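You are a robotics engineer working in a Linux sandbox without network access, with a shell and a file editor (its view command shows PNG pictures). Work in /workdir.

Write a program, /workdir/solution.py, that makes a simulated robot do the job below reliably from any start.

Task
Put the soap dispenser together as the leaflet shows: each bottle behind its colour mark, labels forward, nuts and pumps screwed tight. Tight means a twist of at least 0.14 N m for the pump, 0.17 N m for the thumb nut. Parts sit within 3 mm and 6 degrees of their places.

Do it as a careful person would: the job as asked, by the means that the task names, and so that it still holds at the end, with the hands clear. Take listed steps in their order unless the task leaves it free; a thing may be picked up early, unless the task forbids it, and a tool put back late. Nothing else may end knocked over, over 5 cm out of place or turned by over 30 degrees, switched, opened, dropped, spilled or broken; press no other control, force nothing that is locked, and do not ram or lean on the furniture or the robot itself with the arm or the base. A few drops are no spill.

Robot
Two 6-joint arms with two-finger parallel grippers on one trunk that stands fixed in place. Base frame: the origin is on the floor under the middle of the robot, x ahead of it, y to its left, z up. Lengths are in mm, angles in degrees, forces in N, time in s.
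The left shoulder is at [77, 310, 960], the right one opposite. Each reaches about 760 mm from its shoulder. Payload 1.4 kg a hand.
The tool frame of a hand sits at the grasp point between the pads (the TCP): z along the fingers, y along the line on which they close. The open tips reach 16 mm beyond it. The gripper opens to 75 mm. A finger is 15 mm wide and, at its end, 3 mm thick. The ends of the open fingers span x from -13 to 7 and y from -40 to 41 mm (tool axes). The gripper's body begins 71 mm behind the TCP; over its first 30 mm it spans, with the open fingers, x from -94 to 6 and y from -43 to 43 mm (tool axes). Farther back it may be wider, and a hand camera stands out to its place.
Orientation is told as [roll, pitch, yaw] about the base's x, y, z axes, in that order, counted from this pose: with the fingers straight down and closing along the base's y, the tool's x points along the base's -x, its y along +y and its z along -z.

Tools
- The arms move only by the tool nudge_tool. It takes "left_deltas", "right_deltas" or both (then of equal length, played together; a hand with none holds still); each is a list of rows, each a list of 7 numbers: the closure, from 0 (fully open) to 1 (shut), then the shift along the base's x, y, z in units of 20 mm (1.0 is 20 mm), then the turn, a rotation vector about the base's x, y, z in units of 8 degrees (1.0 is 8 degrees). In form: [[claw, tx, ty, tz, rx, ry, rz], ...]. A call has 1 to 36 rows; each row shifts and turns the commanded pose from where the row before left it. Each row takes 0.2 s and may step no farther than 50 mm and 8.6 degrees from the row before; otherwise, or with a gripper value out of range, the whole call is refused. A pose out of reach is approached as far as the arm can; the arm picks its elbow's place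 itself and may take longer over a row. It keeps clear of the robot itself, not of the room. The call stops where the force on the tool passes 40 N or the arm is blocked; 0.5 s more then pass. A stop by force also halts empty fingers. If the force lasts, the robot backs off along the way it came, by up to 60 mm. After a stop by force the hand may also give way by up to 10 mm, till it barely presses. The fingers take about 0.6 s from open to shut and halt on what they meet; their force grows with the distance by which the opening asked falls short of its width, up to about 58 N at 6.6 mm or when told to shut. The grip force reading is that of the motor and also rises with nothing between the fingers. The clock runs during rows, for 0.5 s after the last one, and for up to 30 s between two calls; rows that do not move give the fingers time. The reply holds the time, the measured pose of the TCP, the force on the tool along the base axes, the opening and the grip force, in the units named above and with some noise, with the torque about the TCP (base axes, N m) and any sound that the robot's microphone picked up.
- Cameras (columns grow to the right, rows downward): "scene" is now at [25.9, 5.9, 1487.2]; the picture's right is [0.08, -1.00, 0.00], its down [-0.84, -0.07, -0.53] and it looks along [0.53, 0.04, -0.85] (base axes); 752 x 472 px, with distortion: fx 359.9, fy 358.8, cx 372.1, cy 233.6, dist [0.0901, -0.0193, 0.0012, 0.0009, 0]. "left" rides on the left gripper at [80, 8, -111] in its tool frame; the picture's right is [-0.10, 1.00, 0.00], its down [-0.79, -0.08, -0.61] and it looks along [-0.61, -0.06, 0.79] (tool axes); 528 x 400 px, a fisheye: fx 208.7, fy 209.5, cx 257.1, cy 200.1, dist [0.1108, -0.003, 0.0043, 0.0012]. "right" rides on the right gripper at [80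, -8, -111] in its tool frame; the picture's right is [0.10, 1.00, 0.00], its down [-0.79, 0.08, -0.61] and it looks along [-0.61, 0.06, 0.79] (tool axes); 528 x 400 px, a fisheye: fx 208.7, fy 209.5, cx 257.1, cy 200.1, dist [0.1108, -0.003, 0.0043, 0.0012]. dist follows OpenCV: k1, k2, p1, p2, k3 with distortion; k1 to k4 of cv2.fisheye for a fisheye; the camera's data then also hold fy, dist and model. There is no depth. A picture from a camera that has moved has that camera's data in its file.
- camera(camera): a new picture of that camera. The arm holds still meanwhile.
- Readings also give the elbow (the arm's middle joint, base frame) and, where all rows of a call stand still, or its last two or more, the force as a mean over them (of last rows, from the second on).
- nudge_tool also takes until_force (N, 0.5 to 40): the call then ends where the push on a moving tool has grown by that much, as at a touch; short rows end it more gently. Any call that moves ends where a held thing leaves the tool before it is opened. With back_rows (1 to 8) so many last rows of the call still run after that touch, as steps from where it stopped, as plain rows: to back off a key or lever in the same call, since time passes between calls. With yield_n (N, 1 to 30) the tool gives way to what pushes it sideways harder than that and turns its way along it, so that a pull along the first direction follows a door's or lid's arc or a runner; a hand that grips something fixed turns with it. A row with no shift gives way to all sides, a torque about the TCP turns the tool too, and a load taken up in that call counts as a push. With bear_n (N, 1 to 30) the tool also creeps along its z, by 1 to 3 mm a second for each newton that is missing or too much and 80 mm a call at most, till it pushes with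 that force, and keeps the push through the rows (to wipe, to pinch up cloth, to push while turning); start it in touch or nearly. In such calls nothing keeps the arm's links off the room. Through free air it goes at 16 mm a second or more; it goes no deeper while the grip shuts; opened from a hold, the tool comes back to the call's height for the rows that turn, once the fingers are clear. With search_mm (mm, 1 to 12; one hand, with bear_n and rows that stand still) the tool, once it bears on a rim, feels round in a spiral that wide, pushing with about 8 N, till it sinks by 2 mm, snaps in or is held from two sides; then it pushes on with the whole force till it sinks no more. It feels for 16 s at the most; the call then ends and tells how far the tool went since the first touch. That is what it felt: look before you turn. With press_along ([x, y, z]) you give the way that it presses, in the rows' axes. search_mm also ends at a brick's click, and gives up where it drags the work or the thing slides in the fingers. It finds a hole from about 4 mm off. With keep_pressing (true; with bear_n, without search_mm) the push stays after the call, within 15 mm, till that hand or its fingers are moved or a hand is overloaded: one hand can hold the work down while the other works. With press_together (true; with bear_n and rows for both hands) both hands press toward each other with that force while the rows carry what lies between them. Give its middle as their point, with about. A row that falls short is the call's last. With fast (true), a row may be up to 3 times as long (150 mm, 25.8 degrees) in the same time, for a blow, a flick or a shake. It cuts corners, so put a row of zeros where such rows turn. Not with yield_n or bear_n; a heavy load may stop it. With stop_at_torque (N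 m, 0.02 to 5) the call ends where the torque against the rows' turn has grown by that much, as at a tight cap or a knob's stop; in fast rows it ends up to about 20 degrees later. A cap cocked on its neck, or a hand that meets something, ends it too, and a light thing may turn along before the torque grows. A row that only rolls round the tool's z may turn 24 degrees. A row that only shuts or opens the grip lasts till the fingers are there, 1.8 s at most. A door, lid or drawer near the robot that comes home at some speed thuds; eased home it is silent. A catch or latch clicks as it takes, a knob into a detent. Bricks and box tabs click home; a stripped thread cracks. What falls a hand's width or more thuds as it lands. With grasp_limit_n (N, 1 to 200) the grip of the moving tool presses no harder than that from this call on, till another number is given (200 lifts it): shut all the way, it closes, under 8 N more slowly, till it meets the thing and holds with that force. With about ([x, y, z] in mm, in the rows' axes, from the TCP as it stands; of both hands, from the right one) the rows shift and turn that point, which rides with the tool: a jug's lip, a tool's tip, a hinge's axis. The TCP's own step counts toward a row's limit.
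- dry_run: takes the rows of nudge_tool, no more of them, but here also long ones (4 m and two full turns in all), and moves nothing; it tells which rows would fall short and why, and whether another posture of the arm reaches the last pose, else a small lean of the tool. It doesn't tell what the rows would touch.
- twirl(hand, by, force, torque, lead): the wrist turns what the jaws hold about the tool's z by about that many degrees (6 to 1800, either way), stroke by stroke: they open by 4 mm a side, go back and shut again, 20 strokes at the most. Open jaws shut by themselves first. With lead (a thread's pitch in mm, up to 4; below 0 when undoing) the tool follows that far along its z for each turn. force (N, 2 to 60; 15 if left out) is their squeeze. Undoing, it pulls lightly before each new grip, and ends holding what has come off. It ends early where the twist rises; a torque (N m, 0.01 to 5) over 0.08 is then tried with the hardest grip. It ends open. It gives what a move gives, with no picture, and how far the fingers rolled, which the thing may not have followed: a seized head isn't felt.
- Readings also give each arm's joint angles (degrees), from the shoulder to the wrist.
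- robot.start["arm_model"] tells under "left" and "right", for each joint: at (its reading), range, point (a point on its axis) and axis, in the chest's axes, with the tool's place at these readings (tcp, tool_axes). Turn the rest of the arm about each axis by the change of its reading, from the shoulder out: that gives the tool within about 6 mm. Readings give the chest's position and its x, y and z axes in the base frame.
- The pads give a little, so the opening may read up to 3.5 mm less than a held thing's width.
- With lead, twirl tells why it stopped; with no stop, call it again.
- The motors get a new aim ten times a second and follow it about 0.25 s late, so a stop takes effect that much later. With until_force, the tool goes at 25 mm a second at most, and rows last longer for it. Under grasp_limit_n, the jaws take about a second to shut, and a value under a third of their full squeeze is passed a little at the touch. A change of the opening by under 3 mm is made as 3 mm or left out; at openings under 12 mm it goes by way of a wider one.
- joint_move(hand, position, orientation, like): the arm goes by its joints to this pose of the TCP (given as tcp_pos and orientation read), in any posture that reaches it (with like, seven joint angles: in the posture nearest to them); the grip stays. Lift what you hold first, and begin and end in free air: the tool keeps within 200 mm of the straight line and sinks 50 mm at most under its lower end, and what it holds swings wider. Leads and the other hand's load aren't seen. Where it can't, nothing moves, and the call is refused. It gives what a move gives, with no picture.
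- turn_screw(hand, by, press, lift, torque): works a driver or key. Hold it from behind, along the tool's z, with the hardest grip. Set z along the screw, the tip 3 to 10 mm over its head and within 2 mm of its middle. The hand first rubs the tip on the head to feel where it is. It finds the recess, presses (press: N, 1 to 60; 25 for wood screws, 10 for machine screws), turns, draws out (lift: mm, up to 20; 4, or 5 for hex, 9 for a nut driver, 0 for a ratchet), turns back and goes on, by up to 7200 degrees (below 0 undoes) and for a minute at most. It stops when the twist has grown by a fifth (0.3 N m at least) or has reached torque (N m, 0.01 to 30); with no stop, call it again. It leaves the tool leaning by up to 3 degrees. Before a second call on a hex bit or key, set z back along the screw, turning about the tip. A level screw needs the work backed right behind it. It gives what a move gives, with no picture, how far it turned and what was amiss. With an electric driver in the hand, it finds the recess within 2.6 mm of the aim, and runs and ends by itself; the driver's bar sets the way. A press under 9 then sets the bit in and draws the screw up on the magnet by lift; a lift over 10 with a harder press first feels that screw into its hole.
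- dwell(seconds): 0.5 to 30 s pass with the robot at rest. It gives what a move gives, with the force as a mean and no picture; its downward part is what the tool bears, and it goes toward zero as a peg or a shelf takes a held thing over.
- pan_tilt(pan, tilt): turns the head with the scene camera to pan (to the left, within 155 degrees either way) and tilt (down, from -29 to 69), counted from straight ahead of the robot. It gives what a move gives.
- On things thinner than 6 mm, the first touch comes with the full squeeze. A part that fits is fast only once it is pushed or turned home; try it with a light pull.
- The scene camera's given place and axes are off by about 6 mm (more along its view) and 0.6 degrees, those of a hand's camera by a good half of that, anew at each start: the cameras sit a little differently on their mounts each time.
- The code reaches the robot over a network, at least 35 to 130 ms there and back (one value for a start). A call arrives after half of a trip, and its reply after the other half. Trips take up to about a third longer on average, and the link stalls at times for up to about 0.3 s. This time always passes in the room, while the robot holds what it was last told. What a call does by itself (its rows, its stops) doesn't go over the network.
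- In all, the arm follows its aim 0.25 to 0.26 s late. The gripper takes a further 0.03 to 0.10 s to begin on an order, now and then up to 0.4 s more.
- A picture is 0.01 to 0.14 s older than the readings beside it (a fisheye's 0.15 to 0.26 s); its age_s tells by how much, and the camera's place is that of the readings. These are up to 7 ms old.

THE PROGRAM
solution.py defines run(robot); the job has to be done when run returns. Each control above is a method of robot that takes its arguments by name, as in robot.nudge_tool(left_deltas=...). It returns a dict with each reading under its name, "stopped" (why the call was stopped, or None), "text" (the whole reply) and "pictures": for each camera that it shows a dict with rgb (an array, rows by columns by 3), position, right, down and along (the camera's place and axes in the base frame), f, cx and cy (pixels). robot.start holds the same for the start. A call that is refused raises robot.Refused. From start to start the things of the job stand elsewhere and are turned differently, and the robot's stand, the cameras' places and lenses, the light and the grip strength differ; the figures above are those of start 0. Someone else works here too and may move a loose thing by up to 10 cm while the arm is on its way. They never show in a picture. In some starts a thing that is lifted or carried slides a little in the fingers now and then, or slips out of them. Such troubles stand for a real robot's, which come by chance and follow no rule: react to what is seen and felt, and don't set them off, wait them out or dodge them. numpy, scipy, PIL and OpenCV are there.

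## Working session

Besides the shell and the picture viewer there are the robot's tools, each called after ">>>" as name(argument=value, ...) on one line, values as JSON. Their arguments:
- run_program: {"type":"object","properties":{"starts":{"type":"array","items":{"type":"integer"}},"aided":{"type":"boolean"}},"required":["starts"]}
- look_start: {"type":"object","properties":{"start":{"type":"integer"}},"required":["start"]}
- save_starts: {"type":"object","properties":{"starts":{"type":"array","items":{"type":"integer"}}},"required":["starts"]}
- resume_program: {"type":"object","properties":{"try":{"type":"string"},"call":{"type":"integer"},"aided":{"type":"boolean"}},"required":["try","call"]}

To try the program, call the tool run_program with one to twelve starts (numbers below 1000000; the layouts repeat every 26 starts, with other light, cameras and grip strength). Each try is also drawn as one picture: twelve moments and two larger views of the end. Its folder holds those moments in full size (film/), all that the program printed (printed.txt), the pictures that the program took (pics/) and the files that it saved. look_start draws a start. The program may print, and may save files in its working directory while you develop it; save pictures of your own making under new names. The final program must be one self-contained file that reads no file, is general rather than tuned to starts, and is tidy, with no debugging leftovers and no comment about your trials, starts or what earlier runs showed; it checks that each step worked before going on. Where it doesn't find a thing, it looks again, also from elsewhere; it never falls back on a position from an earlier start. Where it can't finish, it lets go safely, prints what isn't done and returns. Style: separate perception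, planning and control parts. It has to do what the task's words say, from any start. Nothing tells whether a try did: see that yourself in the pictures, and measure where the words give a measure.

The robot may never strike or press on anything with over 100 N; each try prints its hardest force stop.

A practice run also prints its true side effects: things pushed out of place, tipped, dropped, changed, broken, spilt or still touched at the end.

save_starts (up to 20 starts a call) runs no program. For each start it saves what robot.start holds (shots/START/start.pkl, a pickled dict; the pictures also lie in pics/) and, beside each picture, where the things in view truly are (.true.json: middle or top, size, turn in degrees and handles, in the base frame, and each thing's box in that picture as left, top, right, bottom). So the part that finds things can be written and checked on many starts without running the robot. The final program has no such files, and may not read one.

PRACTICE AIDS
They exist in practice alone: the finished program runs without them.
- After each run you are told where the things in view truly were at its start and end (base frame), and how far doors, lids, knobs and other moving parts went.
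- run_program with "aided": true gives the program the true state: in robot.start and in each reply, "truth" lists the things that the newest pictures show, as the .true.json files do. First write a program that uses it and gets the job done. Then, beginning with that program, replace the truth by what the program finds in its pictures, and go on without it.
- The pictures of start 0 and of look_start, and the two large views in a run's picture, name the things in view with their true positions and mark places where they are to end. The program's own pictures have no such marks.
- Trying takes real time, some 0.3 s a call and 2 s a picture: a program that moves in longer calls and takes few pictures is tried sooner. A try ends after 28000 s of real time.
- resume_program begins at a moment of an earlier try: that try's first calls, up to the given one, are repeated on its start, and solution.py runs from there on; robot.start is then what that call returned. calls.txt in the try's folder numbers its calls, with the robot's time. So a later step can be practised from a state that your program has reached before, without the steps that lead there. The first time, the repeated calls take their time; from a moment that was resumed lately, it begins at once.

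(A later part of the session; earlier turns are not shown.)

```bash
cd /workdir && wc -l src/*.py && cat src/m8_hands.py
```

```text
   186 src/m1_geometry.py
   285 src/m2_shapes.py
   182 src/m3_vision.py
   274 src/m4_world.py
   401 src/m5_finder.py
   375 src/m6_plan.py
   147 src/m7_arm.py
   439 src/m8_hands.py
   395 src/m9_job.py
  2684 total
# ==================================================================================================
# Control: handling parts under the hand cameras
# ==================================================================================================

PADS = np.array([[0, -15, 8], [0, 15, 8]])        # points of the tool by which it is lined up
SWAY = (0.5, 0.2, 0.5, 0.5, 1.0, 0.5)             # how far a held part may settle in the grip unseen
SEATED = (1.0, 1.0, 1.5, 1.5, 1.5, 1.5)           # how far a part that was let go may be off
TIGHT = 0.25              # N m over the twist of free running: well above what either part needs

# A part goes in from a hover, where it is lined up so closely (mm). Each step then lowers it to a depth. To count as
# having gone in, it has to get below a height without sliding too far astray. All are counted from its seat.
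Feed = namedtuple("Feed", "hover within astray steps")

# A collar's way onto a neck: how far it is ahead of its seat, how high over it, and how much it is tipped.
NECK_TOP = BASE[2] + BOTTLE_TOP - THREADS["pump"].seat
HOOK_STOPS = ((-3.8, NECK_TOP + 5, 9), (-3.8, NECK_TOP - 6, 9), (5, NECK_TOP - 7, 9), (2, NECK_TOP - 10, 0), (0, -2, 0))


def circling(pose, middle, radius):
    """Poses that go twice round a small circle about a pose while they rock about the vertical."""
    angles = np.linspace(0, 4 * np.pi, 19)[1:]
    radii = radius * np.sqrt(abs(np.sin(angles / 4)))
    return [moved(r * np.cos(a), r * np.sin(a)) @ about(middle, turned(z=0.6 * r * np.sin(1.5 * a))) @ pose
            for a, r in zip(angles, radii)]


def steps_to(start, end):
    """Angles from just after the start to the end, close enough for one row each."""
    return np.linspace(start, end, 2 + int(abs(end - start) / 7.5))[1:]


class Hands:
    """Both arms: travelling, lining up, taking, feeding in and letting go."""

    def __init__(self, robot, world, watch):
        self.world, self.watch = world, watch
        self.arms = {hand: Arm(robot, world, hand) for hand in SIDE}
        self.parked = set()
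        self.kinds = {name: kind_of(name) for name in ("holder", *PARTS)}     # how each part was last gripped
        self.sources = {}         # the parent and the pose from which each part was taken
        self.failed = []          # tool poses at which a grip did not work out

    # ---- getting about

    def park(self, *hands):
        for hand in hands:
            if hand not in self.parked:
                self.arms[hand].move(plan_route(self.world, hand, parking_pose(hand)))
                self.parked.add(hand)

    def travel(self, hand, pose):
        self.park(*(other for other in SIDE if other != hand))
        route = plan_route(self.world, hand, pose)
        self.parked.discard(hand)
        self.arms[hand].move(route)

    def miss(self, name, goal, points):
        errors = carry(self.world.pose(name), points) - carry(goal, points)
        return max(length(errors[:, :2]).max(), abs(errors[:, 2]).max() / 2)

    def close_in(self, hand, name, goal, points, within):
        """Bring the tool, or the part in it, to a goal by the arm's readings."""
        for tries in range(5):
            if self.miss(name, goal, points) < within * (0.8 + 0.1 * tries):
                return
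            self.arms[hand].settle(goal @ self.world.pose(hand, name))
            if tries and self.miss(name, goal, points) > 7:
                raise Trouble(f"something holds the {hand} hand back")

    def line_up(self, hand, name, goal, points, within, *expected):
        """The same under the hand's camera. The goal is a function, as the pictures make it better known."""
        for looks in range(6):
            self.close_in(hand, name, goal(), points, within * (1 + 0.12 * looks))
            self.watch.see(hand, *expected)
            if self.miss(name, goal(), points) < within * (1 + 0.15 * looks):
                return
        raise Trouble(f"the {hand} hand could not be lined up")

    # ---- taking and letting go

    def grips(self, hand, name):
        width = self.kinds[name].width
        return max(0.4 * width, width - 5.5) < self.arms[hand].opening < width + 3

    def shut_on(self, hand, name, force):
        self.arms[hand].shut(force)
        if not self.grips(hand, name):
            raise Trouble(f"the fingers did not close on the {name}")

    def approach(self, name, take):
        """Line a hand up over a part. Returns a function that gives the tool's pose at a height over the grasp."""
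        world, kind, hand = self.world, take.kind, take.hand

        def over(height):
            tool = world.pose(name) @ take.grasp
            return moved(*way_up(tool, kind) * height) @ tool

        self.arms[hand].open(kind.opening)
        self.travel(hand, over(kind.above + 15))
        world.loosen(name, spread_on_plane(1.5, 1.5))
        self.watch.see(hand, name)
        self.line_up(hand, hand, lambda: over(kind.above), PADS, 1.8, name)
        return over

    def grip(self, name, plan):
        arm, self.kinds[name] = self.arms[plan.hand], plan.kind
        try:
            over = self.approach(name, plan)
            arm.slide(over(plan.kind.above), over(0))
            if arm.pose[2, 3] > over(0)[2, 3] + 3.5:
                arm.move([over(0)])
            if arm.pose[2, 3] > over(0)[2, 3] + 7:
                raise Trouble(f"a finger met something on its way down to the {name}")
            self.shut_on(plan.hand, name, plan.kind.force)
        except Trouble:
            self.failed.append(self.world.pose(name) @ plan.grasp)
            self.watch.suspects.add(name)
            raise

    def take(self, name, plan):
        """Grip a part and lift it. The pads square it up; along them it stays as it was met."""
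        world, hand, arm = self.world, plan.hand, self.arms[plan.hand]
        self.grip(name, plan)
        self.sources[name] = world.parent(name), world.pose(name, world.parent(name))
        along = (inverse(plan.grasp) @ world.pose(hand, name))[:3, 3] * (1, 0, 1)
        world.put(name, inverse(plan.square @ moved(*along)), (1.5, 1, 1.5, 2, 2, 2), hand)
        self.lift(hand, name)
        self.check_load(hand, name)

    def lift(self, hand, name):
        """Raise a held part, at first only a little. One that does not come off the holder is left on it."""
        world, arm = self.world, self.arms[hand]
        arm.relax()
        start, up = arm.pose[2, 3], AXES[2] - self.kinds[name].slant * arm.pose[:3, 2]
        arm.withdraw(up / up[2] * 24)
        if arm.pose[2, 3] < start + 4 and self.grips(hand, name) and is_over_holder(world, world.pose(name)):
            self.let_go(hand, name, "holder", world.pose(name, "holder"), (2, 2, 3, 2, 2, 5))
            raise Trouble(f"the {name} sticks")
        arm.withdraw(up / up[2] * (start + self.kinds[name].lift - arm.pose[2, 3]))

    def check_load(self, hand, name, *expected):
        if not self.grips(hand, name):
            raise Trouble(f"the {name} slipped out")
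        self.world.loosen(name, SWAY)
        self.watch.see(hand, name, *expected)

    def bring(self, hand, name, pose):
        """Carry a part to a pose near the holder, and look there."""
        self.travel(hand, pose @ self.world.pose(hand, name))
        self.world.loosen("holder", spread_on_plane(0.7, 0.3))
        self.check_load(hand, name, "holder")

    def shift(self, hand, name, start, end, step=4.0):
        grip = self.world.pose(hand, name)
        self.arms[hand].slide(start @ grip, end @ grip, step, free=False)

    def let_go(self, hand, name, parent, pose, spread=SEATED):
        """Open the fingers, believe the part to have this pose on its parent, and draw back."""
        arm, kind = self.arms[hand], self.kinds[name]
        arm.relax()
        arm.open(kind.opening)
        self.world.put(name, pose, spread, parent)
        arm.withdraw(way_up(arm.pose, kind) * (kind.above + 17))

    def put_down(self, hand, name, parent, pose):
        """Carry a part to where it rests with this pose on a parent, and leave it there."""
        world, height = self.world, self.kinds[name].lift

        def over(height):
            return moved(z=height) @ world.pose(parent) @ pose

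        self.travel(hand, over(height) @ world.pose(hand, name))
        self.line_up(hand, name, lambda: over(height), world.shapes[name].points, 3)
        self.shift(hand, name, over(height), over(-2))
        self.let_go(hand, name, parent, pose, (3, 3, 1, 2, 2, 3))

    def rub(self, name, take):
        """Press on a part with the fingertips and circle, so that it finds its recess."""
        arm, over = self.arms[take.hand], self.approach(name, take)
        arm.slide(over(take.kind.above), over(-8), free=False)
        arm.move(circling(over(-8), over(0)[:3, 3], 9), free=False)
        arm.withdraw(way_up(arm.pose, take.kind) * (take.kind.above + 25))
        self.world.loosen(name, (2, 2, 2, 4, 1.5, 1))

    def drag(self, plan):
        """Slide the holder by one of its walls, taking some of its weight off the table."""
        world, arm, kind = self.world, self.arms[plan.hand], KINDS["holder"]
        self.grip("holder", plan)
        grip, goal = world.pose(plan.hand, "holder"), plan.way.seat
        sent, aim = moved(z=kind.lift) @ world.pose("holder"), moved(z=kind.lift) @ goal
        arm.slide(arm.pose, sent @ grip, free=False)
        try:
            for _ in range(3):
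                arm.slide(sent @ grip, aim @ grip, 6, free=False)
                now, sent = arm.pose @ inverse(grip), aim
                shift, turn = np.clip(goal[:2, 3] - now[:2, 3], -12, 12), np.clip(wrap(heading(goal) - heading(now)), -5, 5)
                if length(shift) < 5 and abs(turn) < 3:
                    break
                aim = moved(*shift) @ aim @ turned(z=turn)
            arm.slide(sent @ grip, upright(*now[:2, 3], TABLE - 2, heading(now)) @ grip, free=False)
        finally:
            now = arm.pose @ inverse(grip)
            world.put("holder", upright(*now[:2, 3], TABLE, heading(now)), spread_on_plane(4, 3))
        self.let_go(plan.hand, "holder", None, world.pose("holder"), spread_on_plane(4, 3))
        self.watch.see(plan.hand, "holder")

    # ---- feeding parts in

    def feed(self, hand, name, seat, points, feed):
        """Lower a held part into its seat (a function, as the seat's pose keeps being learnt)."""
        def over(height):
            return moved(z=height) @ seat()

        def goes_in(depth, entered):
            for radius in (0, 1.2, 2.4, 3.6):
                if radius:
                    tool = over(depth - 5 * radius) @ self.world.pose(hand, name)
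                    self.arms[hand].move(circling(tool, seat()[:3, 3], radius), free=False)
                self.check_load(hand, name, "holder")
                off = carry(self.world.pose(name), points) - carry(seat(), points)
                if length(off[:, :2]).min() > feed.astray:
                    return False
                if off[:, 2].max() < entered:
                    return True
            return False

        for _ in range(4):
            self.line_up(hand, name, lambda: over(feed.hover), points, feed.within, name, "holder")
            height = feed.hover
            for depth, entered in feed.steps:
                self.shift(hand, name, over(height), over(depth))
                height = depth
                if not goes_in(depth, entered):
                    break
            else:
                return
            self.shift(hand, name, over(height), over(feed.hover))
        raise Trouble(f"the {name} would not go in")

    def hook_on(self, hand, name, seat):
        """Put a pump's collar over a neck. It comes down tipped, so its low side catches on the neck and centres it."""
        axis = self.world.pose(hand)[:3, 1]

        def stop(ahead, height, tip):
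            tipped = about(seat()[:3, 3], turned(*-tip * axis)) @ seat()
            return moved(*ahead * np.cross(axis, AXES[2])) @ moved(z=height) @ tipped

        for _ in range(5):
            self.line_up(hand, name, lambda: stop(*HOOK_STOPS[0]), np.zeros((1, 3)), 1.4, name, "holder")
            for a, b in zip(HOOK_STOPS, HOOK_STOPS[1:]):
                self.shift(hand, name, stop(*a), stop(*b), 3)
            self.check_load(hand, name, "holder")
            if self.world.pose(name)[2, 3] < stop(0, NECK_TOP - 5.5, 0)[2, 3]:
                return
            self.shift(hand, name, stop(*HOOK_STOPS[-1]), stop(0, NECK_TOP + 8, 0))
        raise Trouble(f"the {name} would not go over the neck")

    def leave_on_thread(self, hand, name, seat, depth, angle):
        """Turn a part that is pressed on its thread by this angle, and let go."""
        world, grip = self.world, self.world.pose(hand, name)
        if angle:
            self.arms[hand].move([moved(z=depth) @ seat @ turned(z=-turn) @ grip for turn in steps_to(0, angle)], False)
        pose = inverse(world.pose("holder")) @ moved(z=THREADS[family(name)].start) @ seat
        self.let_go(hand, name, "holder", upright(*pose[:3, 3], heading(world.pose(name, "holder"))), (1, 1, 1.5, 1, 1, 5))

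    # ---- getting out of trouble

    def put_back(self, hand, name):
        """Return a held part to where it was taken from."""
        if self.world.pose(name)[2, 3] < self.world.pose("holder")[2, 3] + 125 + self.kinds[name].lift:
            self.lift(hand, name)
        self.put_down(hand, name, *self.sources[name])

    def set_down(self, hand, name):
        """Lower a held part until it touches something, and let go."""
        arm = self.arms[hand]
        goal = arm.pose
        while arm.pose[2, 3] - goal[2, 3] < 9 and goal[2, 3] > TABLE:
            goal = moved(z=-8) @ goal
            arm.move([goal], free=False)
        self.let_go(hand, name, None, self.world.pose(name))
        self.watch.suspects.add(name)

    def clear(self):
        """Whatever the hands were doing, leave them empty and parked."""
        world = self.world
        for hand, arm in self.arms.items():
            name = world.held(hand)
            for release in (self.put_back, self.set_down):
                if name and world.held(hand) and self.grips(hand, name):
                    with contextlib.suppress(Trouble):
                        release(hand, name)
            if world.held(hand):
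                self.watch.lose(name)
            if arm.closure == 1:
                arm.relax()
                arm.open(arm.opening + 16)
            if hand not in self.parked:
                arm.withdraw((0, 0, 50))
        self.park(*SIDE)


class Screwing:
    """Turns a nut or a pump that stands on its thread, stroke by stroke."""

    def __init__(self, hands, name):
        self.hands, self.world, self.name = hands, hands.world, name
        self.kind, self.thread = kind_of(name), THREADS[family(name)]
        self.hand, self.tilt, self.first, self.last = choose_strokes(self.world, name)
        self.arm, self.hover = hands.arms[self.hand], max(self.thread.rise, self.kind.above)
        self.yaw, self.rise = None, self.hover        # of the open hand over the part, once it is there
        self.free_twists = [0.08]

    @property
    def height(self):
        """How far the part still is over its seat."""
        return self.world.pose(self.name, "holder")[2, 3] - self.thread.seat

    def _around(self, yaw, rise=0.0):
        point = self.world.pose(self.name)[:3, 3] + (0, 0, self.thread.grip + rise)
        return grasp_pose(point, yaw, self.tilt, self.thread.pad)

    def _grip_yaw(self, sense):
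        """The earliest yaw of a stroke at which a nozzle lies in the gap between the fingers."""
        end = self.last if sense > 0 else self.first
        if self.world.shapes[self.name].period == 1:
            return end
        off = wrap(sense * (heading(self.world.pose(self.name)) + 90 - end) - 75, 180) + 75
        return end + sense * max(0.0, off - 15)

    def _swing_to(self, yaw):
        if self.yaw is None:
            self.arm.open(self.kind.opening)
            self.hands.travel(self.hand, self._around(yaw, self.rise + 5))
            self.hands.watch.see(self.hand, self.name)
        else:
            self.arm.move([self._around(turn, self.rise) for turn in steps_to(self.yaw, yaw)])
        self.yaw = yaw

    def _grip(self, sense, force):
        """Grip the part for a stroke in this sense: 1 is anticlockwise."""
        hands, yaw = self.hands, self._grip_yaw(sense)
        self._swing_to(yaw)
        if self.rise:
            hands.line_up(self.hand, self.hand, lambda: self._around(yaw, self.rise), PADS, 2.2)
            self.arm.slide(self._around(yaw, self.rise), self._around(yaw), 6)
        hands.close_in(self.hand, self.hand, self._around(yaw), PADS, 4)
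        hands.shut_on(self.hand, self.name, force)

    def _release(self):
        self.arm.relax()
        self.arm.open(self.kind.opening)
        self.hands.watch.see(self.hand)
        self.rise = self.thread.rise
        if self.rise:
            self.arm.slide(self._around(self.yaw), self._around(self.yaw, self.rise), 8)

    def _believe_turned(self, angle, sunk, spread):
        pose = moved(z=-sunk) @ self.world.pose(self.name, "holder") @ turned(z=angle)
        self.world.put(self.name, pose, spread, "holder")

    def find_nozzle(self):
        """Look at a pump from three sides, as its black nozzle does not show against its own collar."""
        watch, evidence = self.hands.watch, []
        for yaw in np.linspace(self.last + 35, self.first - 35, 3):
            self._swing_to(yaw)
            view = watch.picture(self.hand)
            watch.learn(view)
            evidence.append(nozzle_evidence(self.world, view, self.name))
        believed = heading(self.world.pose(self.name, "holder"))
        self._believe_turned(nozzle_yaw(np.mean(evidence, 0), believed) - believed, 0, (0.5, 0.5, 0.5, 0.5, 0.5, 1.5))

    def point(self, goal):
        """Turn a pump that stands at the start of its thread to this yaw in the holder, if it lets itself be turned.

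        It is screwed in a little first. Unscrewed from there, it leaves the thread and turns freely anticlockwise.
        """
        turn = (goal - heading(self.world.pose(self.name, "holder")) - 5) % 360 + 5
        turn -= self._turn(-40, self.thread.press)
        while turn > 1:
            went = self._turn(turn, 2)
            if not went:
                self.find_nozzle()
                return
            turn -= went

    def _turn(self, angle, press):
        """Turn by this angle, aiming so much too low, as far as one stroke goes freely. Returns how far that was."""
        self._grip(np.sign(angle), self.kind.force)
        start, went = self.yaw, 0.0
        yaws = steps_to(start, np.clip(start + angle, self.last, self.first))
        for chunk in np.array_split(yaws, 1 + (len(yaws) - 1) // 3):
            self.arm.move([self._around(yaw, -press) for yaw in chunk], free=False)
            self.yaw = chunk[-1]
            if abs(self.arm.twist) > TIGHT:
                break
            went = self.yaw - start
        self._believe_turned(went, 0, (0.5, 0.5, 0.5, 0.5, 0.5, 2))
        self._release()
        return went

    def tighten(self):
        """Screw the part down until it resists with the twist that counts as tight."""
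        force = 32.0
        for count in range(int(16 / self.thread.pitch) + 6):
            self._grip(-1, force)
            twists = self._stroke(1 if count else self.thread.press)
            self._release()
            if self.height < 1.2 and (twists > TIGHT).sum() > 1:
                self.arm.withdraw((0, 0, self.hover + 8 - self.rise))
                return
            if (twists > TIGHT / 2).sum() > 1:
                if force > 50:
                    break
                force += 10
        raise Trouble(f"the {self.name} did not come tight")

    def _stroke(self, press):
        """Turn clockwise, aiming so much too low, in small chunks near the seat. Returns the twists met."""
        arm, thread, start = self.arm, self.thread, self.yaw
        if press > 1:
            arm.slide(self._around(start), self._around(start, -press), 2, free=False)
        descent = thread.pitch / 360
        free_run = (self.height - 0.7 - 0.4 * thread.pitch) / descent
        followed, twists = 0.0, np.zeros(0)
        while self.yaw > self.last + 2 and (twists > TIGHT).sum() < 2:
            left = free_run - (start - self.yaw)
            free = left > 2 * thread.chunk
            end = max(self.last, self.yaw - (min(90.0, left) if free else thread.chunk / (1 + 0.7 * (twists > TIGHT).any())))
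            arm.move([self._around(turn, (turn - start) * descent - press) for turn in steps_to(self.yaw, end)], free=False)
            twists = np.append(twists, arm.twist - np.median(self.free_twists))
            if free and twists[-1] < TIGHT:
                self.free_twists.append(arm.twist)
            followed += (self.yaw - end) * (twists[-1] < TIGHT)
            self.yaw = end
        self._believe_turned(-followed, followed * descent, (0.5, 0.5, 0.3 * thread.pitch, 0.3, 0.3, 6))
        return twists
```

```bash
cd /workdir && cat src/m9_job.py
```

```text
# ==================================================================================================
# Planning: the job
# ==================================================================================================

TRIES = 8                 # at each step
HEAD_PANS, HEAD_TILT = (12, -12, 34), 58
USUAL_MARGIN, RESCUE_MARGIN = 6.0, 2.0        # the room that a hand needs as it takes a part
SURE = 0.975              # the odds at which a label's side counts as known

BOTTLE_FEED = Feed(35, 1.5, 15, ((16, 23), (-2, 5)))
PLATE_FEED = Feed(28, 1.2, 7, ((15, 21.5), (-1, 9)))
NUT_FEED = Feed(13, 0.7, 3.9, ((-1, 8.4),))
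TUBE_FEED = Feed(NECK_TOP + TUBE + 8, 2.5, 7.5, ((NECK_TOP + TUBE - 16, NECK_TOP + TUBE - 6),))
NUT_START = 60.0          # a turn that makes a nut's thread hold
NOZZLE_START = 18.0       # a pump is tight after two turns and this much more
PAN_LEAN = 16.0
PAN_SLIDES = ((3.0, -5, -4, -6), (3.0, 12, -4, -6), (-1.0, 8, -4, -5), (-0.5, 4, 19, -6))    # arguments of tipped_pan


def tipped_pan(end, pitch, along, forward, up):
    """The pan in the holder's frame, tipped onto the front corner at one end and shifted toward that corner."""
    tipped = about((end * PAN[0], -PAN[1], 0), turned(x=PAN_LEAN) @ turned(y=end * pitch))
    return moved(end * along, PAN_Y - forward, BASE[2] + up) @ tipped


class Job:
    """The leaflet's steps. Each one first looks at how far it has got, so it can be tried again."""

    def __init__(self, robot):
        self.robot, self.world = robot, World(robot.start)
        self.watch = Watch(robot, self.world)
        self.hands = Hands(robot, self.world, self.watch)

    def steps(self):
        """What to do, by which method, and with which arguments."""
        return [("find the parts", self.get_acquainted), ("stand the holder within reach", self.stand_holder),
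                *((f"put the {name} in", self.fit_bottle, name) for name in ("green bottle", "white bottle", "orange bottle")),
                ("put the lock plate on", self.fit_plate),
                *((f"screw the {name} on", self.fit_nut, name) for name in NUTS),
                *((f"screw the {name} on", self.fit_pump, name) for name in PUMPS),
                ("put the drip pan in", self.fit_pan), ("check the dispenser", self.check)]

    def run(self):
        steps = self.steps()
        while steps and self.attempt(*steps[0]):
            steps.pop(0)
        print("Not done: " + "; ".join(step[0] for step in steps) if steps else "The dispenser is put together.")

    def attempt(self, what, method, *arguments):
        for tries in range(TRIES):
            try:
                if tries:
                    self.hands.clear()
                    self.watch.survey()
                method(*arguments)
                return True
            except (Trouble, self.robot.Refused) as trouble:
                print(f"Could not {what}: {trouble}.")
        with contextlib.suppress(Trouble, self.robot.Refused):
            self.hands.clear()
        return False

    # ---- looking

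    def look_from(self, hand, place, worth):
        """Go to the view that is worth most. Returns whether there was one."""
        tool = choose_view(self.watch, hand, place, worth)
        if tool is not None:
            self.hands.travel(hand, tool)
            self.hands.arms[hand].open(FULL_OPENING)
        return tool is not None

    def locate(self, *names):
        """Search for the strays, and for those of these things whose place is not known."""
        world, strays = self.world, self.watch.strays
        while strays:
            self.search_near(strays[0], world.pose(strays[0])[:3, 3])
            strays.pop(0)
        for pan in HEAD_PANS:
            if not world.shapes.keys() >= set(names):
                self.hands.park(*SIDE)
                self.robot.pan_tilt(pan=pan, tilt=HEAD_TILT)
                self.watch.survey()
        for name in names:
            places = [world.pose(other)[:3, 3] for other in world.shapes if other not in PARTS and name in PARTS]
            if name not in world.shapes and not any(self.search_near(name, place) for place in places):
                raise Trouble(f"the {name} is nowhere to be seen")

    def search_near(self, name, place):
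        """Look at the surroundings of a place from several sides, until they show a part. Returns whether they did."""
        world, hand = self.world, nearest_hand(place)
        across = np.linspace(-STRAY, STRAY, 15)
        points = grid(place[0] + across, place[1] + across, [TABLE + 20])
        wanted, views = np.exp(-(length(points[:, :2] - place[:2]) / STRAY) ** 2), []

        def shown(view):
            return (view.free[view.index(view.project(points))] > 0) & view.unhidden(points, world.solids())

        def worth(view):
            apart = min([120, *(length(view.pose[:3, 3] - other.pose[:3, 3]) for other in views)])
            return (view.tool[2, 3] > CRUISE) and apart * wanted[shown(view)].sum()

        self.hands.park(*SIDE)
        for camera in ("scene", hand, hand, hand, hand, hand):
            if camera == "scene" or self.look_from(hand, place, worth):
                views.append(self.watch.picture(camera))
                self.watch.learn(views[-1])
                wanted[shown(views[-1])] /= 2
            if len(views) in (4, 6) and self.watch.search_stray(views, name, place):
                return True
        return False

    def get_acquainted(self):
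        """Find the parts, then let each hand look at those on its side, which calibrates its arm."""
        self.locate("holder")
        places = [self.world.pose(name)[:3, 3] for name in self.world.shapes]
        for hand in ("right", "left"):
            middle = np.mean([place for place in places if nearest_hand(place) == hand] or places, 0)
            radius = np.clip(length(middle[:2] - shoulder(hand)[:2]) - 50, 280, 390)
            point, good = from_polar(hand, (radius, bearing(hand, middle), 950, 0, 0, 0))[:3, 3], 0
            for spin in (-45, 45, 0, -80, 80):
                if good < 2:
                    self.hands.travel(hand, viewing_pose(hand, point, 10, spin))
                    good += len(self.watch.see(hand)) > 1
            if good < 2:
                raise Trouble(f"the {hand} camera does not show the parts")
        with contextlib.suppress(Trouble):
            self.locate("bottle board", "pump board")

    def read_label(self, name):
        """The side of a bottle that bears its label. Looks from as many places as that takes."""
        world, labels = self.world, self.watch.labels

        def worth(view):
            odds, total = label_odds(labels[name]), 0.0
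            for k in np.flatnonzero(odds > 0.01):
                sharpness = label_pixels(view, world.pose(name) @ turned(z=90 * k), others)[1]
                total += odds[k] * np.clip(sharpness - 0.22, 0, 0.4)
            return total and total * view.outline(world.shapes[name], world.pose(name)).share

        for _ in range(6):
            place, others = world.pose(name)[:3, 3], world.solids(name)
            if label_odds(labels[name]).max() > SURE or not self.look_from(nearest_hand(place), place, worth):
                break
            self.watch.see(nearest_hand(place), name)
        return int(labels[name].argmax())

    def inspect(self, hand, name):
        """Look at a part once more, from a side that differs from where the hand's camera is now."""
        world, pose = self.world, self.world.pose(name)
        before, others = world.pose(hand + " camera")[:3, 3] - pose[:3, 3], world.solids(name)

        def worth(view):
            sight = view.pose[:3, 3] - pose[:3, 3]
            apart = length(np.cross(sight, before)) / length(sight) / length(before)
            return apart * view.outline(world.shapes[name], pose, others).share / length(sight)

        if self.look_from(hand, pose[:3, 3], worth):
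            self.watch.see(hand, name)

    def sits(self, name, seat, across=2.7, up=1.5, tilt=3.0):
        """Whether a part is on the holder, close to a seat that is given in the holder's frame."""
        if name not in self.world.shapes or self.world.parent(name) != "holder":
            return False
        off, period = inverse(seat) @ self.world.pose(name, "holder"), self.world.shapes[name].period
        turn = wrap(heading(off), 360 if name in MARKS else period)
        return length(off[:2, 3]) < across and abs(off[2, 3]) < up and lean(off) < tilt and abs(turn) < 5.5

    def rest(self, name, seat):
        """Having seen that a part sits, believe that it lies flat at its seat's height."""
        pose = self.world.pose(name, "holder")
        self.world.put(name, upright(*pose[:2, 3], seat[2, 3], heading(pose)), spread_on_plane(0.5, 0.5), "holder")

    # ---- getting hold of parts

    def plan(self, name, ways):
        """How to take a part along one of these ways. One that lies awkwardly is first put down elsewhere."""
        usual = [kind_of(name)]
        for _ in range(5):
            choices = [usual] if self.world.pose(name)[2, 2] > np.cos(10 * DEGREE) else []
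            if name not in (*MARKS, *NUTS):
                choices.append(usual + RESCUES[family(name)])
            for kinds in choices:
                plan = choose_grasp(self.world, name, ways, kinds, USUAL_MARGIN, self.hands.failed)
                if plan:
                    return plan
            self.rearrange(name)
        raise Trouble(f"no hand can take the {name} to its place")

    def rearrange(self, name):
        """Put a part down on a free place, upright if that can be done in one move."""
        ways = resting_ways(self.world, name)
        plan = choose_grasp(self.world, name, ways, RESCUES[family(name)], RESCUE_MARGIN, self.hands.failed)
        if plan is None:
            raise Trouble(f"no hand can get at the {name}")
        self.hands.take(name, plan)
        self.hands.put_down(plan.hand, name, None, plan.way.seat)
        self.watch.lose(name)
        self.locate(name)

    # ---- the steps

    def stand_holder(self):
        world = self.world
        for _ in range(3):
            self.locate("holder")
            pose, goal = world.pose("holder"), choose_holder_place(world)
            now, then = reach_margin(np.array([(*T[:2, 3], heading(T)) for T in (pose, goal)]))
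            if now > 3 or then < now + 10:
                return
            way = Way(goal, [blend(pose, goal, share) for share in (0.5, 1)], 0)
            plan = choose_grasp(world, "holder", [way], [kind_of("holder")], RESCUE_MARGIN, self.hands.failed)
            if plan is None:
                raise Trouble("no hand can take the holder")
            self.hands.drag(plan)

    def ways_to(self, seat, heights, cost=0.0):
        """The way straight down to a seat that is given in the holder's frame."""
        return Way(seat, [moved(z=z) @ self.world.pose("holder") @ seat for z in heights], cost)

    def bottle_ways(self, name, side):
        """Into the pocket from its front or back. A wrong turn is a stopgap, to be put right by a second grasp."""
        ways = []
        for k in range(4):
            seat = moved(MARKS[name], ROW, BASE[2]) @ turned(z=-90 * k)
            if k == side or not self.sits(name, seat):
                down = self.ways_to(seat, (BOTTLE_FEED.hover + 8, 0), 0 if k == side else 60 + 10 * ((k - side) % 2 == 0))
                ways += [down._replace(poses=[self.world.pose("holder") @ moved(0, y, BOTTLE_FEED.hover + 14) @ seat,
                                              *down.poses]) for y in (-65, 65)]
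        return sorted(ways, key=lambda way: way.cost)

    def fit_bottle(self, name):
        world, hands = self.world, self.hands
        self.locate("holder", name)
        for _ in range(6):
            if lean(world.pose(name)) > 30:
                self.rearrange(name)
                continue
            side = self.read_label(name)
            seat = moved(MARKS[name], ROW, BASE[2]) @ turned(z=-90 * side)
            if self.sits(name, seat):
                self.rest(name, seat)
                return
            plan = self.plan(name, self.bottle_ways(name, side))
            in_pocket = length((inverse(seat) @ world.pose(name, "holder"))[:2, 3]) < 10
            hand, entry = plan.hand, inverse(world.pose("holder")) @ plan.way.poses[0]
            hands.take(name, plan)
            if in_pocket:
                out = upright(*entry[:3, 3], heading(world.pose(name, "holder")))
                hands.shift(hand, name, world.pose(name), world.pose("holder") @ out, 8)
            hands.bring(hand, name, world.pose("holder") @ entry)
            if self.watch.labels[name].argmax() != side:
                raise Trouble("its label is on another side")
            hover = moved(z=BOTTLE_FEED.hover + 6) @ plan.way.seat
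            hands.shift(hand, name, world.pose("holder") @ entry, world.pose("holder") @ hover, 8)
            hands.feed(hand, name, lambda: world.pose("holder") @ plan.way.seat, grid([-20, 20], [-20, 20], [0]), BOTTLE_FEED)
            hands.let_go(hand, name, "holder", plan.way.seat)
            self.watch.see(hand, name)
        raise Trouble("it does not sit as it should")

    def fit_plate(self):
        world, hands, seat = self.world, self.hands, moved(0, ROW, POST_TOP)
        self.locate("holder", "plate")
        if not self.sits("plate", seat, up=3, tilt=5):
            for name in MARKS:
                self.fit_bottle(name)
            plan = self.plan("plate", [self.ways_to(seat @ turned(z=yaw), (45, 0)) for yaw in (0, 180)])
            hands.take("plate", plan)
            hands.bring(plan.hand, "plate", moved(z=45) @ world.pose("holder") @ plan.way.seat)
            hands.feed(plan.hand, "plate", lambda: world.pose("holder") @ plan.way.seat,
                       grid([-POST, POST], [0], [0]), PLATE_FEED)
            hands.let_go(plan.hand, "plate", "holder", moved(z=1) @ plan.way.seat, (1, 1, 2.5, 2, 1.5, 1))
            self.watch.see(plan.hand, "plate")
            if not self.sits("plate", seat, up=3, tilt=5):
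                self.inspect(plan.hand, "plate")
            if not self.sits("plate", seat, up=3, tilt=5):
                raise Trouble("it does not lie on the posts")
        self.rest("plate", seat)
        self.watch.fixed.update(MARKS)

    def is_threaded(self, name, axis, highest):
        """Whether a part stands on a thread whose seat is given in the holder's frame."""
        if name not in self.world.shapes or self.world.parent(name) != "holder":
            return False
        off = inverse(axis) @ self.world.pose(name, "holder")
        return length(off[:2, 3]) < 2.7 and -1.5 < off[2, 3] < highest and lean(off) < 5

    def fit_nut(self, name):
        world, hands = self.world, self.hands
        seat = moved(POST * (2 * NUTS.index(name) - 1), ROW, THREADS["nut"].seat)
        self.locate("holder", name)
        if not self.is_threaded(name, seat, 8.4):
            ways = [self.ways_to(seat @ turned(z=yaw), (30, 0)) for yaw in range(0, 360, 10)]
            ways = [way._replace(poses=[*way.poses, way.poses[-1] @ turned(z=-NUT_START)]) for way in ways]
            plan = self.plan(name, ways)
            hands.take(name, plan)
            hands.bring(plan.hand, name, moved(z=30) @ world.pose("holder") @ plan.way.seat)
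            hands.feed(plan.hand, name, lambda: world.pose("holder") @ plan.way.seat, np.zeros((1, 3)), NUT_FEED)
            hands.leave_on_thread(plan.hand, name, world.pose("holder") @ plan.way.seat, NUT_FEED.steps[-1][0], NUT_START)
            self.watch.see(plan.hand, name)
            if not self.is_threaded(name, seat, 8.4):
                raise Trouble("it did not take the thread")
        Screwing(hands, name).tighten()
        self.rest(name, seat)
        self.watch.fixed.update(("plate", name))

    def neck_seat(self, bottle, yaw=0.0):
        """Where a pump sits on a bottle, in the holder's frame."""
        return upright(*carry(self.world.pose(bottle, "holder"), (0, 0, SHOULDER))[:2], THREADS["pump"].seat, yaw)

    def fit_pump(self, name):
        """The pumps go on from the bottle farthest from their board, so the hand need not reach over one."""
        world, hands = self.world, self.hands
        self.locate("holder", name, *MARKS)
        bottle = next((bottle for bottle in MARKS if self.is_threaded(name, self.neck_seat(bottle), 11)), None)
        if bottle is None:
            bare = [bottle for bottle in MARKS
                    if not any(self.is_threaded(pump, self.neck_seat(bottle), 11) for pump in PUMPS)]
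            bottle = max(bare, key=lambda bottle: length(world.pose(bottle)[:3, 3] - shoulder("right")))
            plan = self.plan(name, [self.ways_to(self.neck_seat(bottle, -yaw), (TUBE_FEED.hover + 6, 0), yaw / 60)
                                    for yaw in range(10, 360, 10)])

            def seat():
                return world.pose("holder") @ self.neck_seat(bottle, heading(plan.way.seat))

            hands.take(name, plan)
            hands.bring(plan.hand, name, moved(z=TUBE_FEED.hover + 6) @ seat())
            hands.feed(plan.hand, name, seat, np.array([(0, 0, -TUBE), (0, 0, 0)]), TUBE_FEED)
            hands.shift(plan.hand, name, moved(z=TUBE_FEED.steps[-1][0]) @ seat(), moved(z=NECK_TOP + 9) @ seat(), 6)
            hands.hook_on(plan.hand, name, seat)
            hands.leave_on_thread(plan.hand, name, seat(), 0, 0)
            world.loosen(bottle, spread_on_plane(0.5, 1.5))
            self.watch.see(plan.hand, name)
            if not self.is_threaded(name, self.neck_seat(bottle), 11):
                raise Trouble("it does not stand on the neck")
        screwing = Screwing(hands, name)
        screwing.find_nozzle()
        if screwing.height > 5.5:
            screwing.point(NOZZLE_START)
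        world.loosen(bottle, spread_on_plane(0.5, 1.5))
        screwing.tighten()
        world.loosen(bottle, spread_on_plane(0.5, 1.5))
        self.watch.fixed.add(name)

    def fit_pan(self):
        """A pan that seems to have an edge on its rim is rubbed home. After that, a doubt counts for less."""
        world, seat = self.world, moved(0, PAN_Y, BASE[2])
        self.locate("holder", "pan")
        if not self.sits("pan", seat, across=8, up=5, tilt=12):
            self.lay_pan()
        for highest in (2.3, 3.0, 3.6):
            corners = carry(world.pose("pan", "holder"), grid([-1, 1], [-1, 1], [0]) * PAN)
            if self.sits("pan", seat, across=3.5, up=3, tilt=6) and corners[:, 2].max() < BASE[2] + highest:
                return
            for take in takes(world, "pan", [PAN_RUB])[:1]:
                self.hands.rub("pan", take)
                self.watch.see(take.hand, "pan")
                self.inspect(take.hand, "pan")
        raise Trouble("it does not lie in its rim")

    def lay_pan(self):
        """The bottles leave room only for a leaning hand. So the pan is set down on a corner, slid against
        the rim's end, laid on its front edge, slid against the rim's front, and let go."""
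        world, hands = self.world, self.hands
        ways = [self.ways_to(tipped_pan(end, *PAN_SLIDES[0][:3], 0) @ turned(z=yaw), (0,)) for end in (-1, 1) for yaw in (0, 180)]
        ways = [way._replace(poses=[world.pose("holder") @ moved(0, -18, 45) @ way.seat, *way.poses]) for way in ways]
        plan = self.plan("pan", ways)
        hand, landing = plan.hand, plan.way.seat
        end, flip = np.sign(landing[0, 2]), turned(z=180 * (landing[0, 0] < 0))

        def over(y, z):
            return world.pose("holder") @ moved(0, y, z) @ landing

        hands.take("pan", plan)
        hands.bring(hand, "pan", over(-18, 45))
        hands.shift(hand, "pan", over(-18, 45), over(-5, 18), 6)
        hands.line_up(hand, "pan", lambda: over(-1, 12), grid([-1, 1], [0], [0]) * PAN, 1.8, "pan", "holder")
        stops = [over(-1, 12), *(world.pose("holder") @ tipped_pan(end, *slide) @ flip for slide in PAN_SLIDES)]
        for a, b in zip(stops, stops[1:]):
            hands.shift(hand, "pan", a, b, 3)
        hands.check_load(hand, "pan")
        hands.let_go(hand, "pan", "holder", moved(0, PAN_Y, BASE[2] + 1) @ flip, (2, 2, 2, 4, 1.5, 1))
        self.watch.see(hand, "pan")
        self.inspect(hand, "pan")

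    def check(self):
        self.hands.park(*SIDE)
        gone = self.watch.learn(self.watch.picture("scene"))[1]
        amiss = [name for name in gone if not name.endswith("board")]
        if amiss:
            raise Trouble("the head camera does not show in place: " + ", ".join(amiss))


def run(robot):
    Job(robot).run()
```

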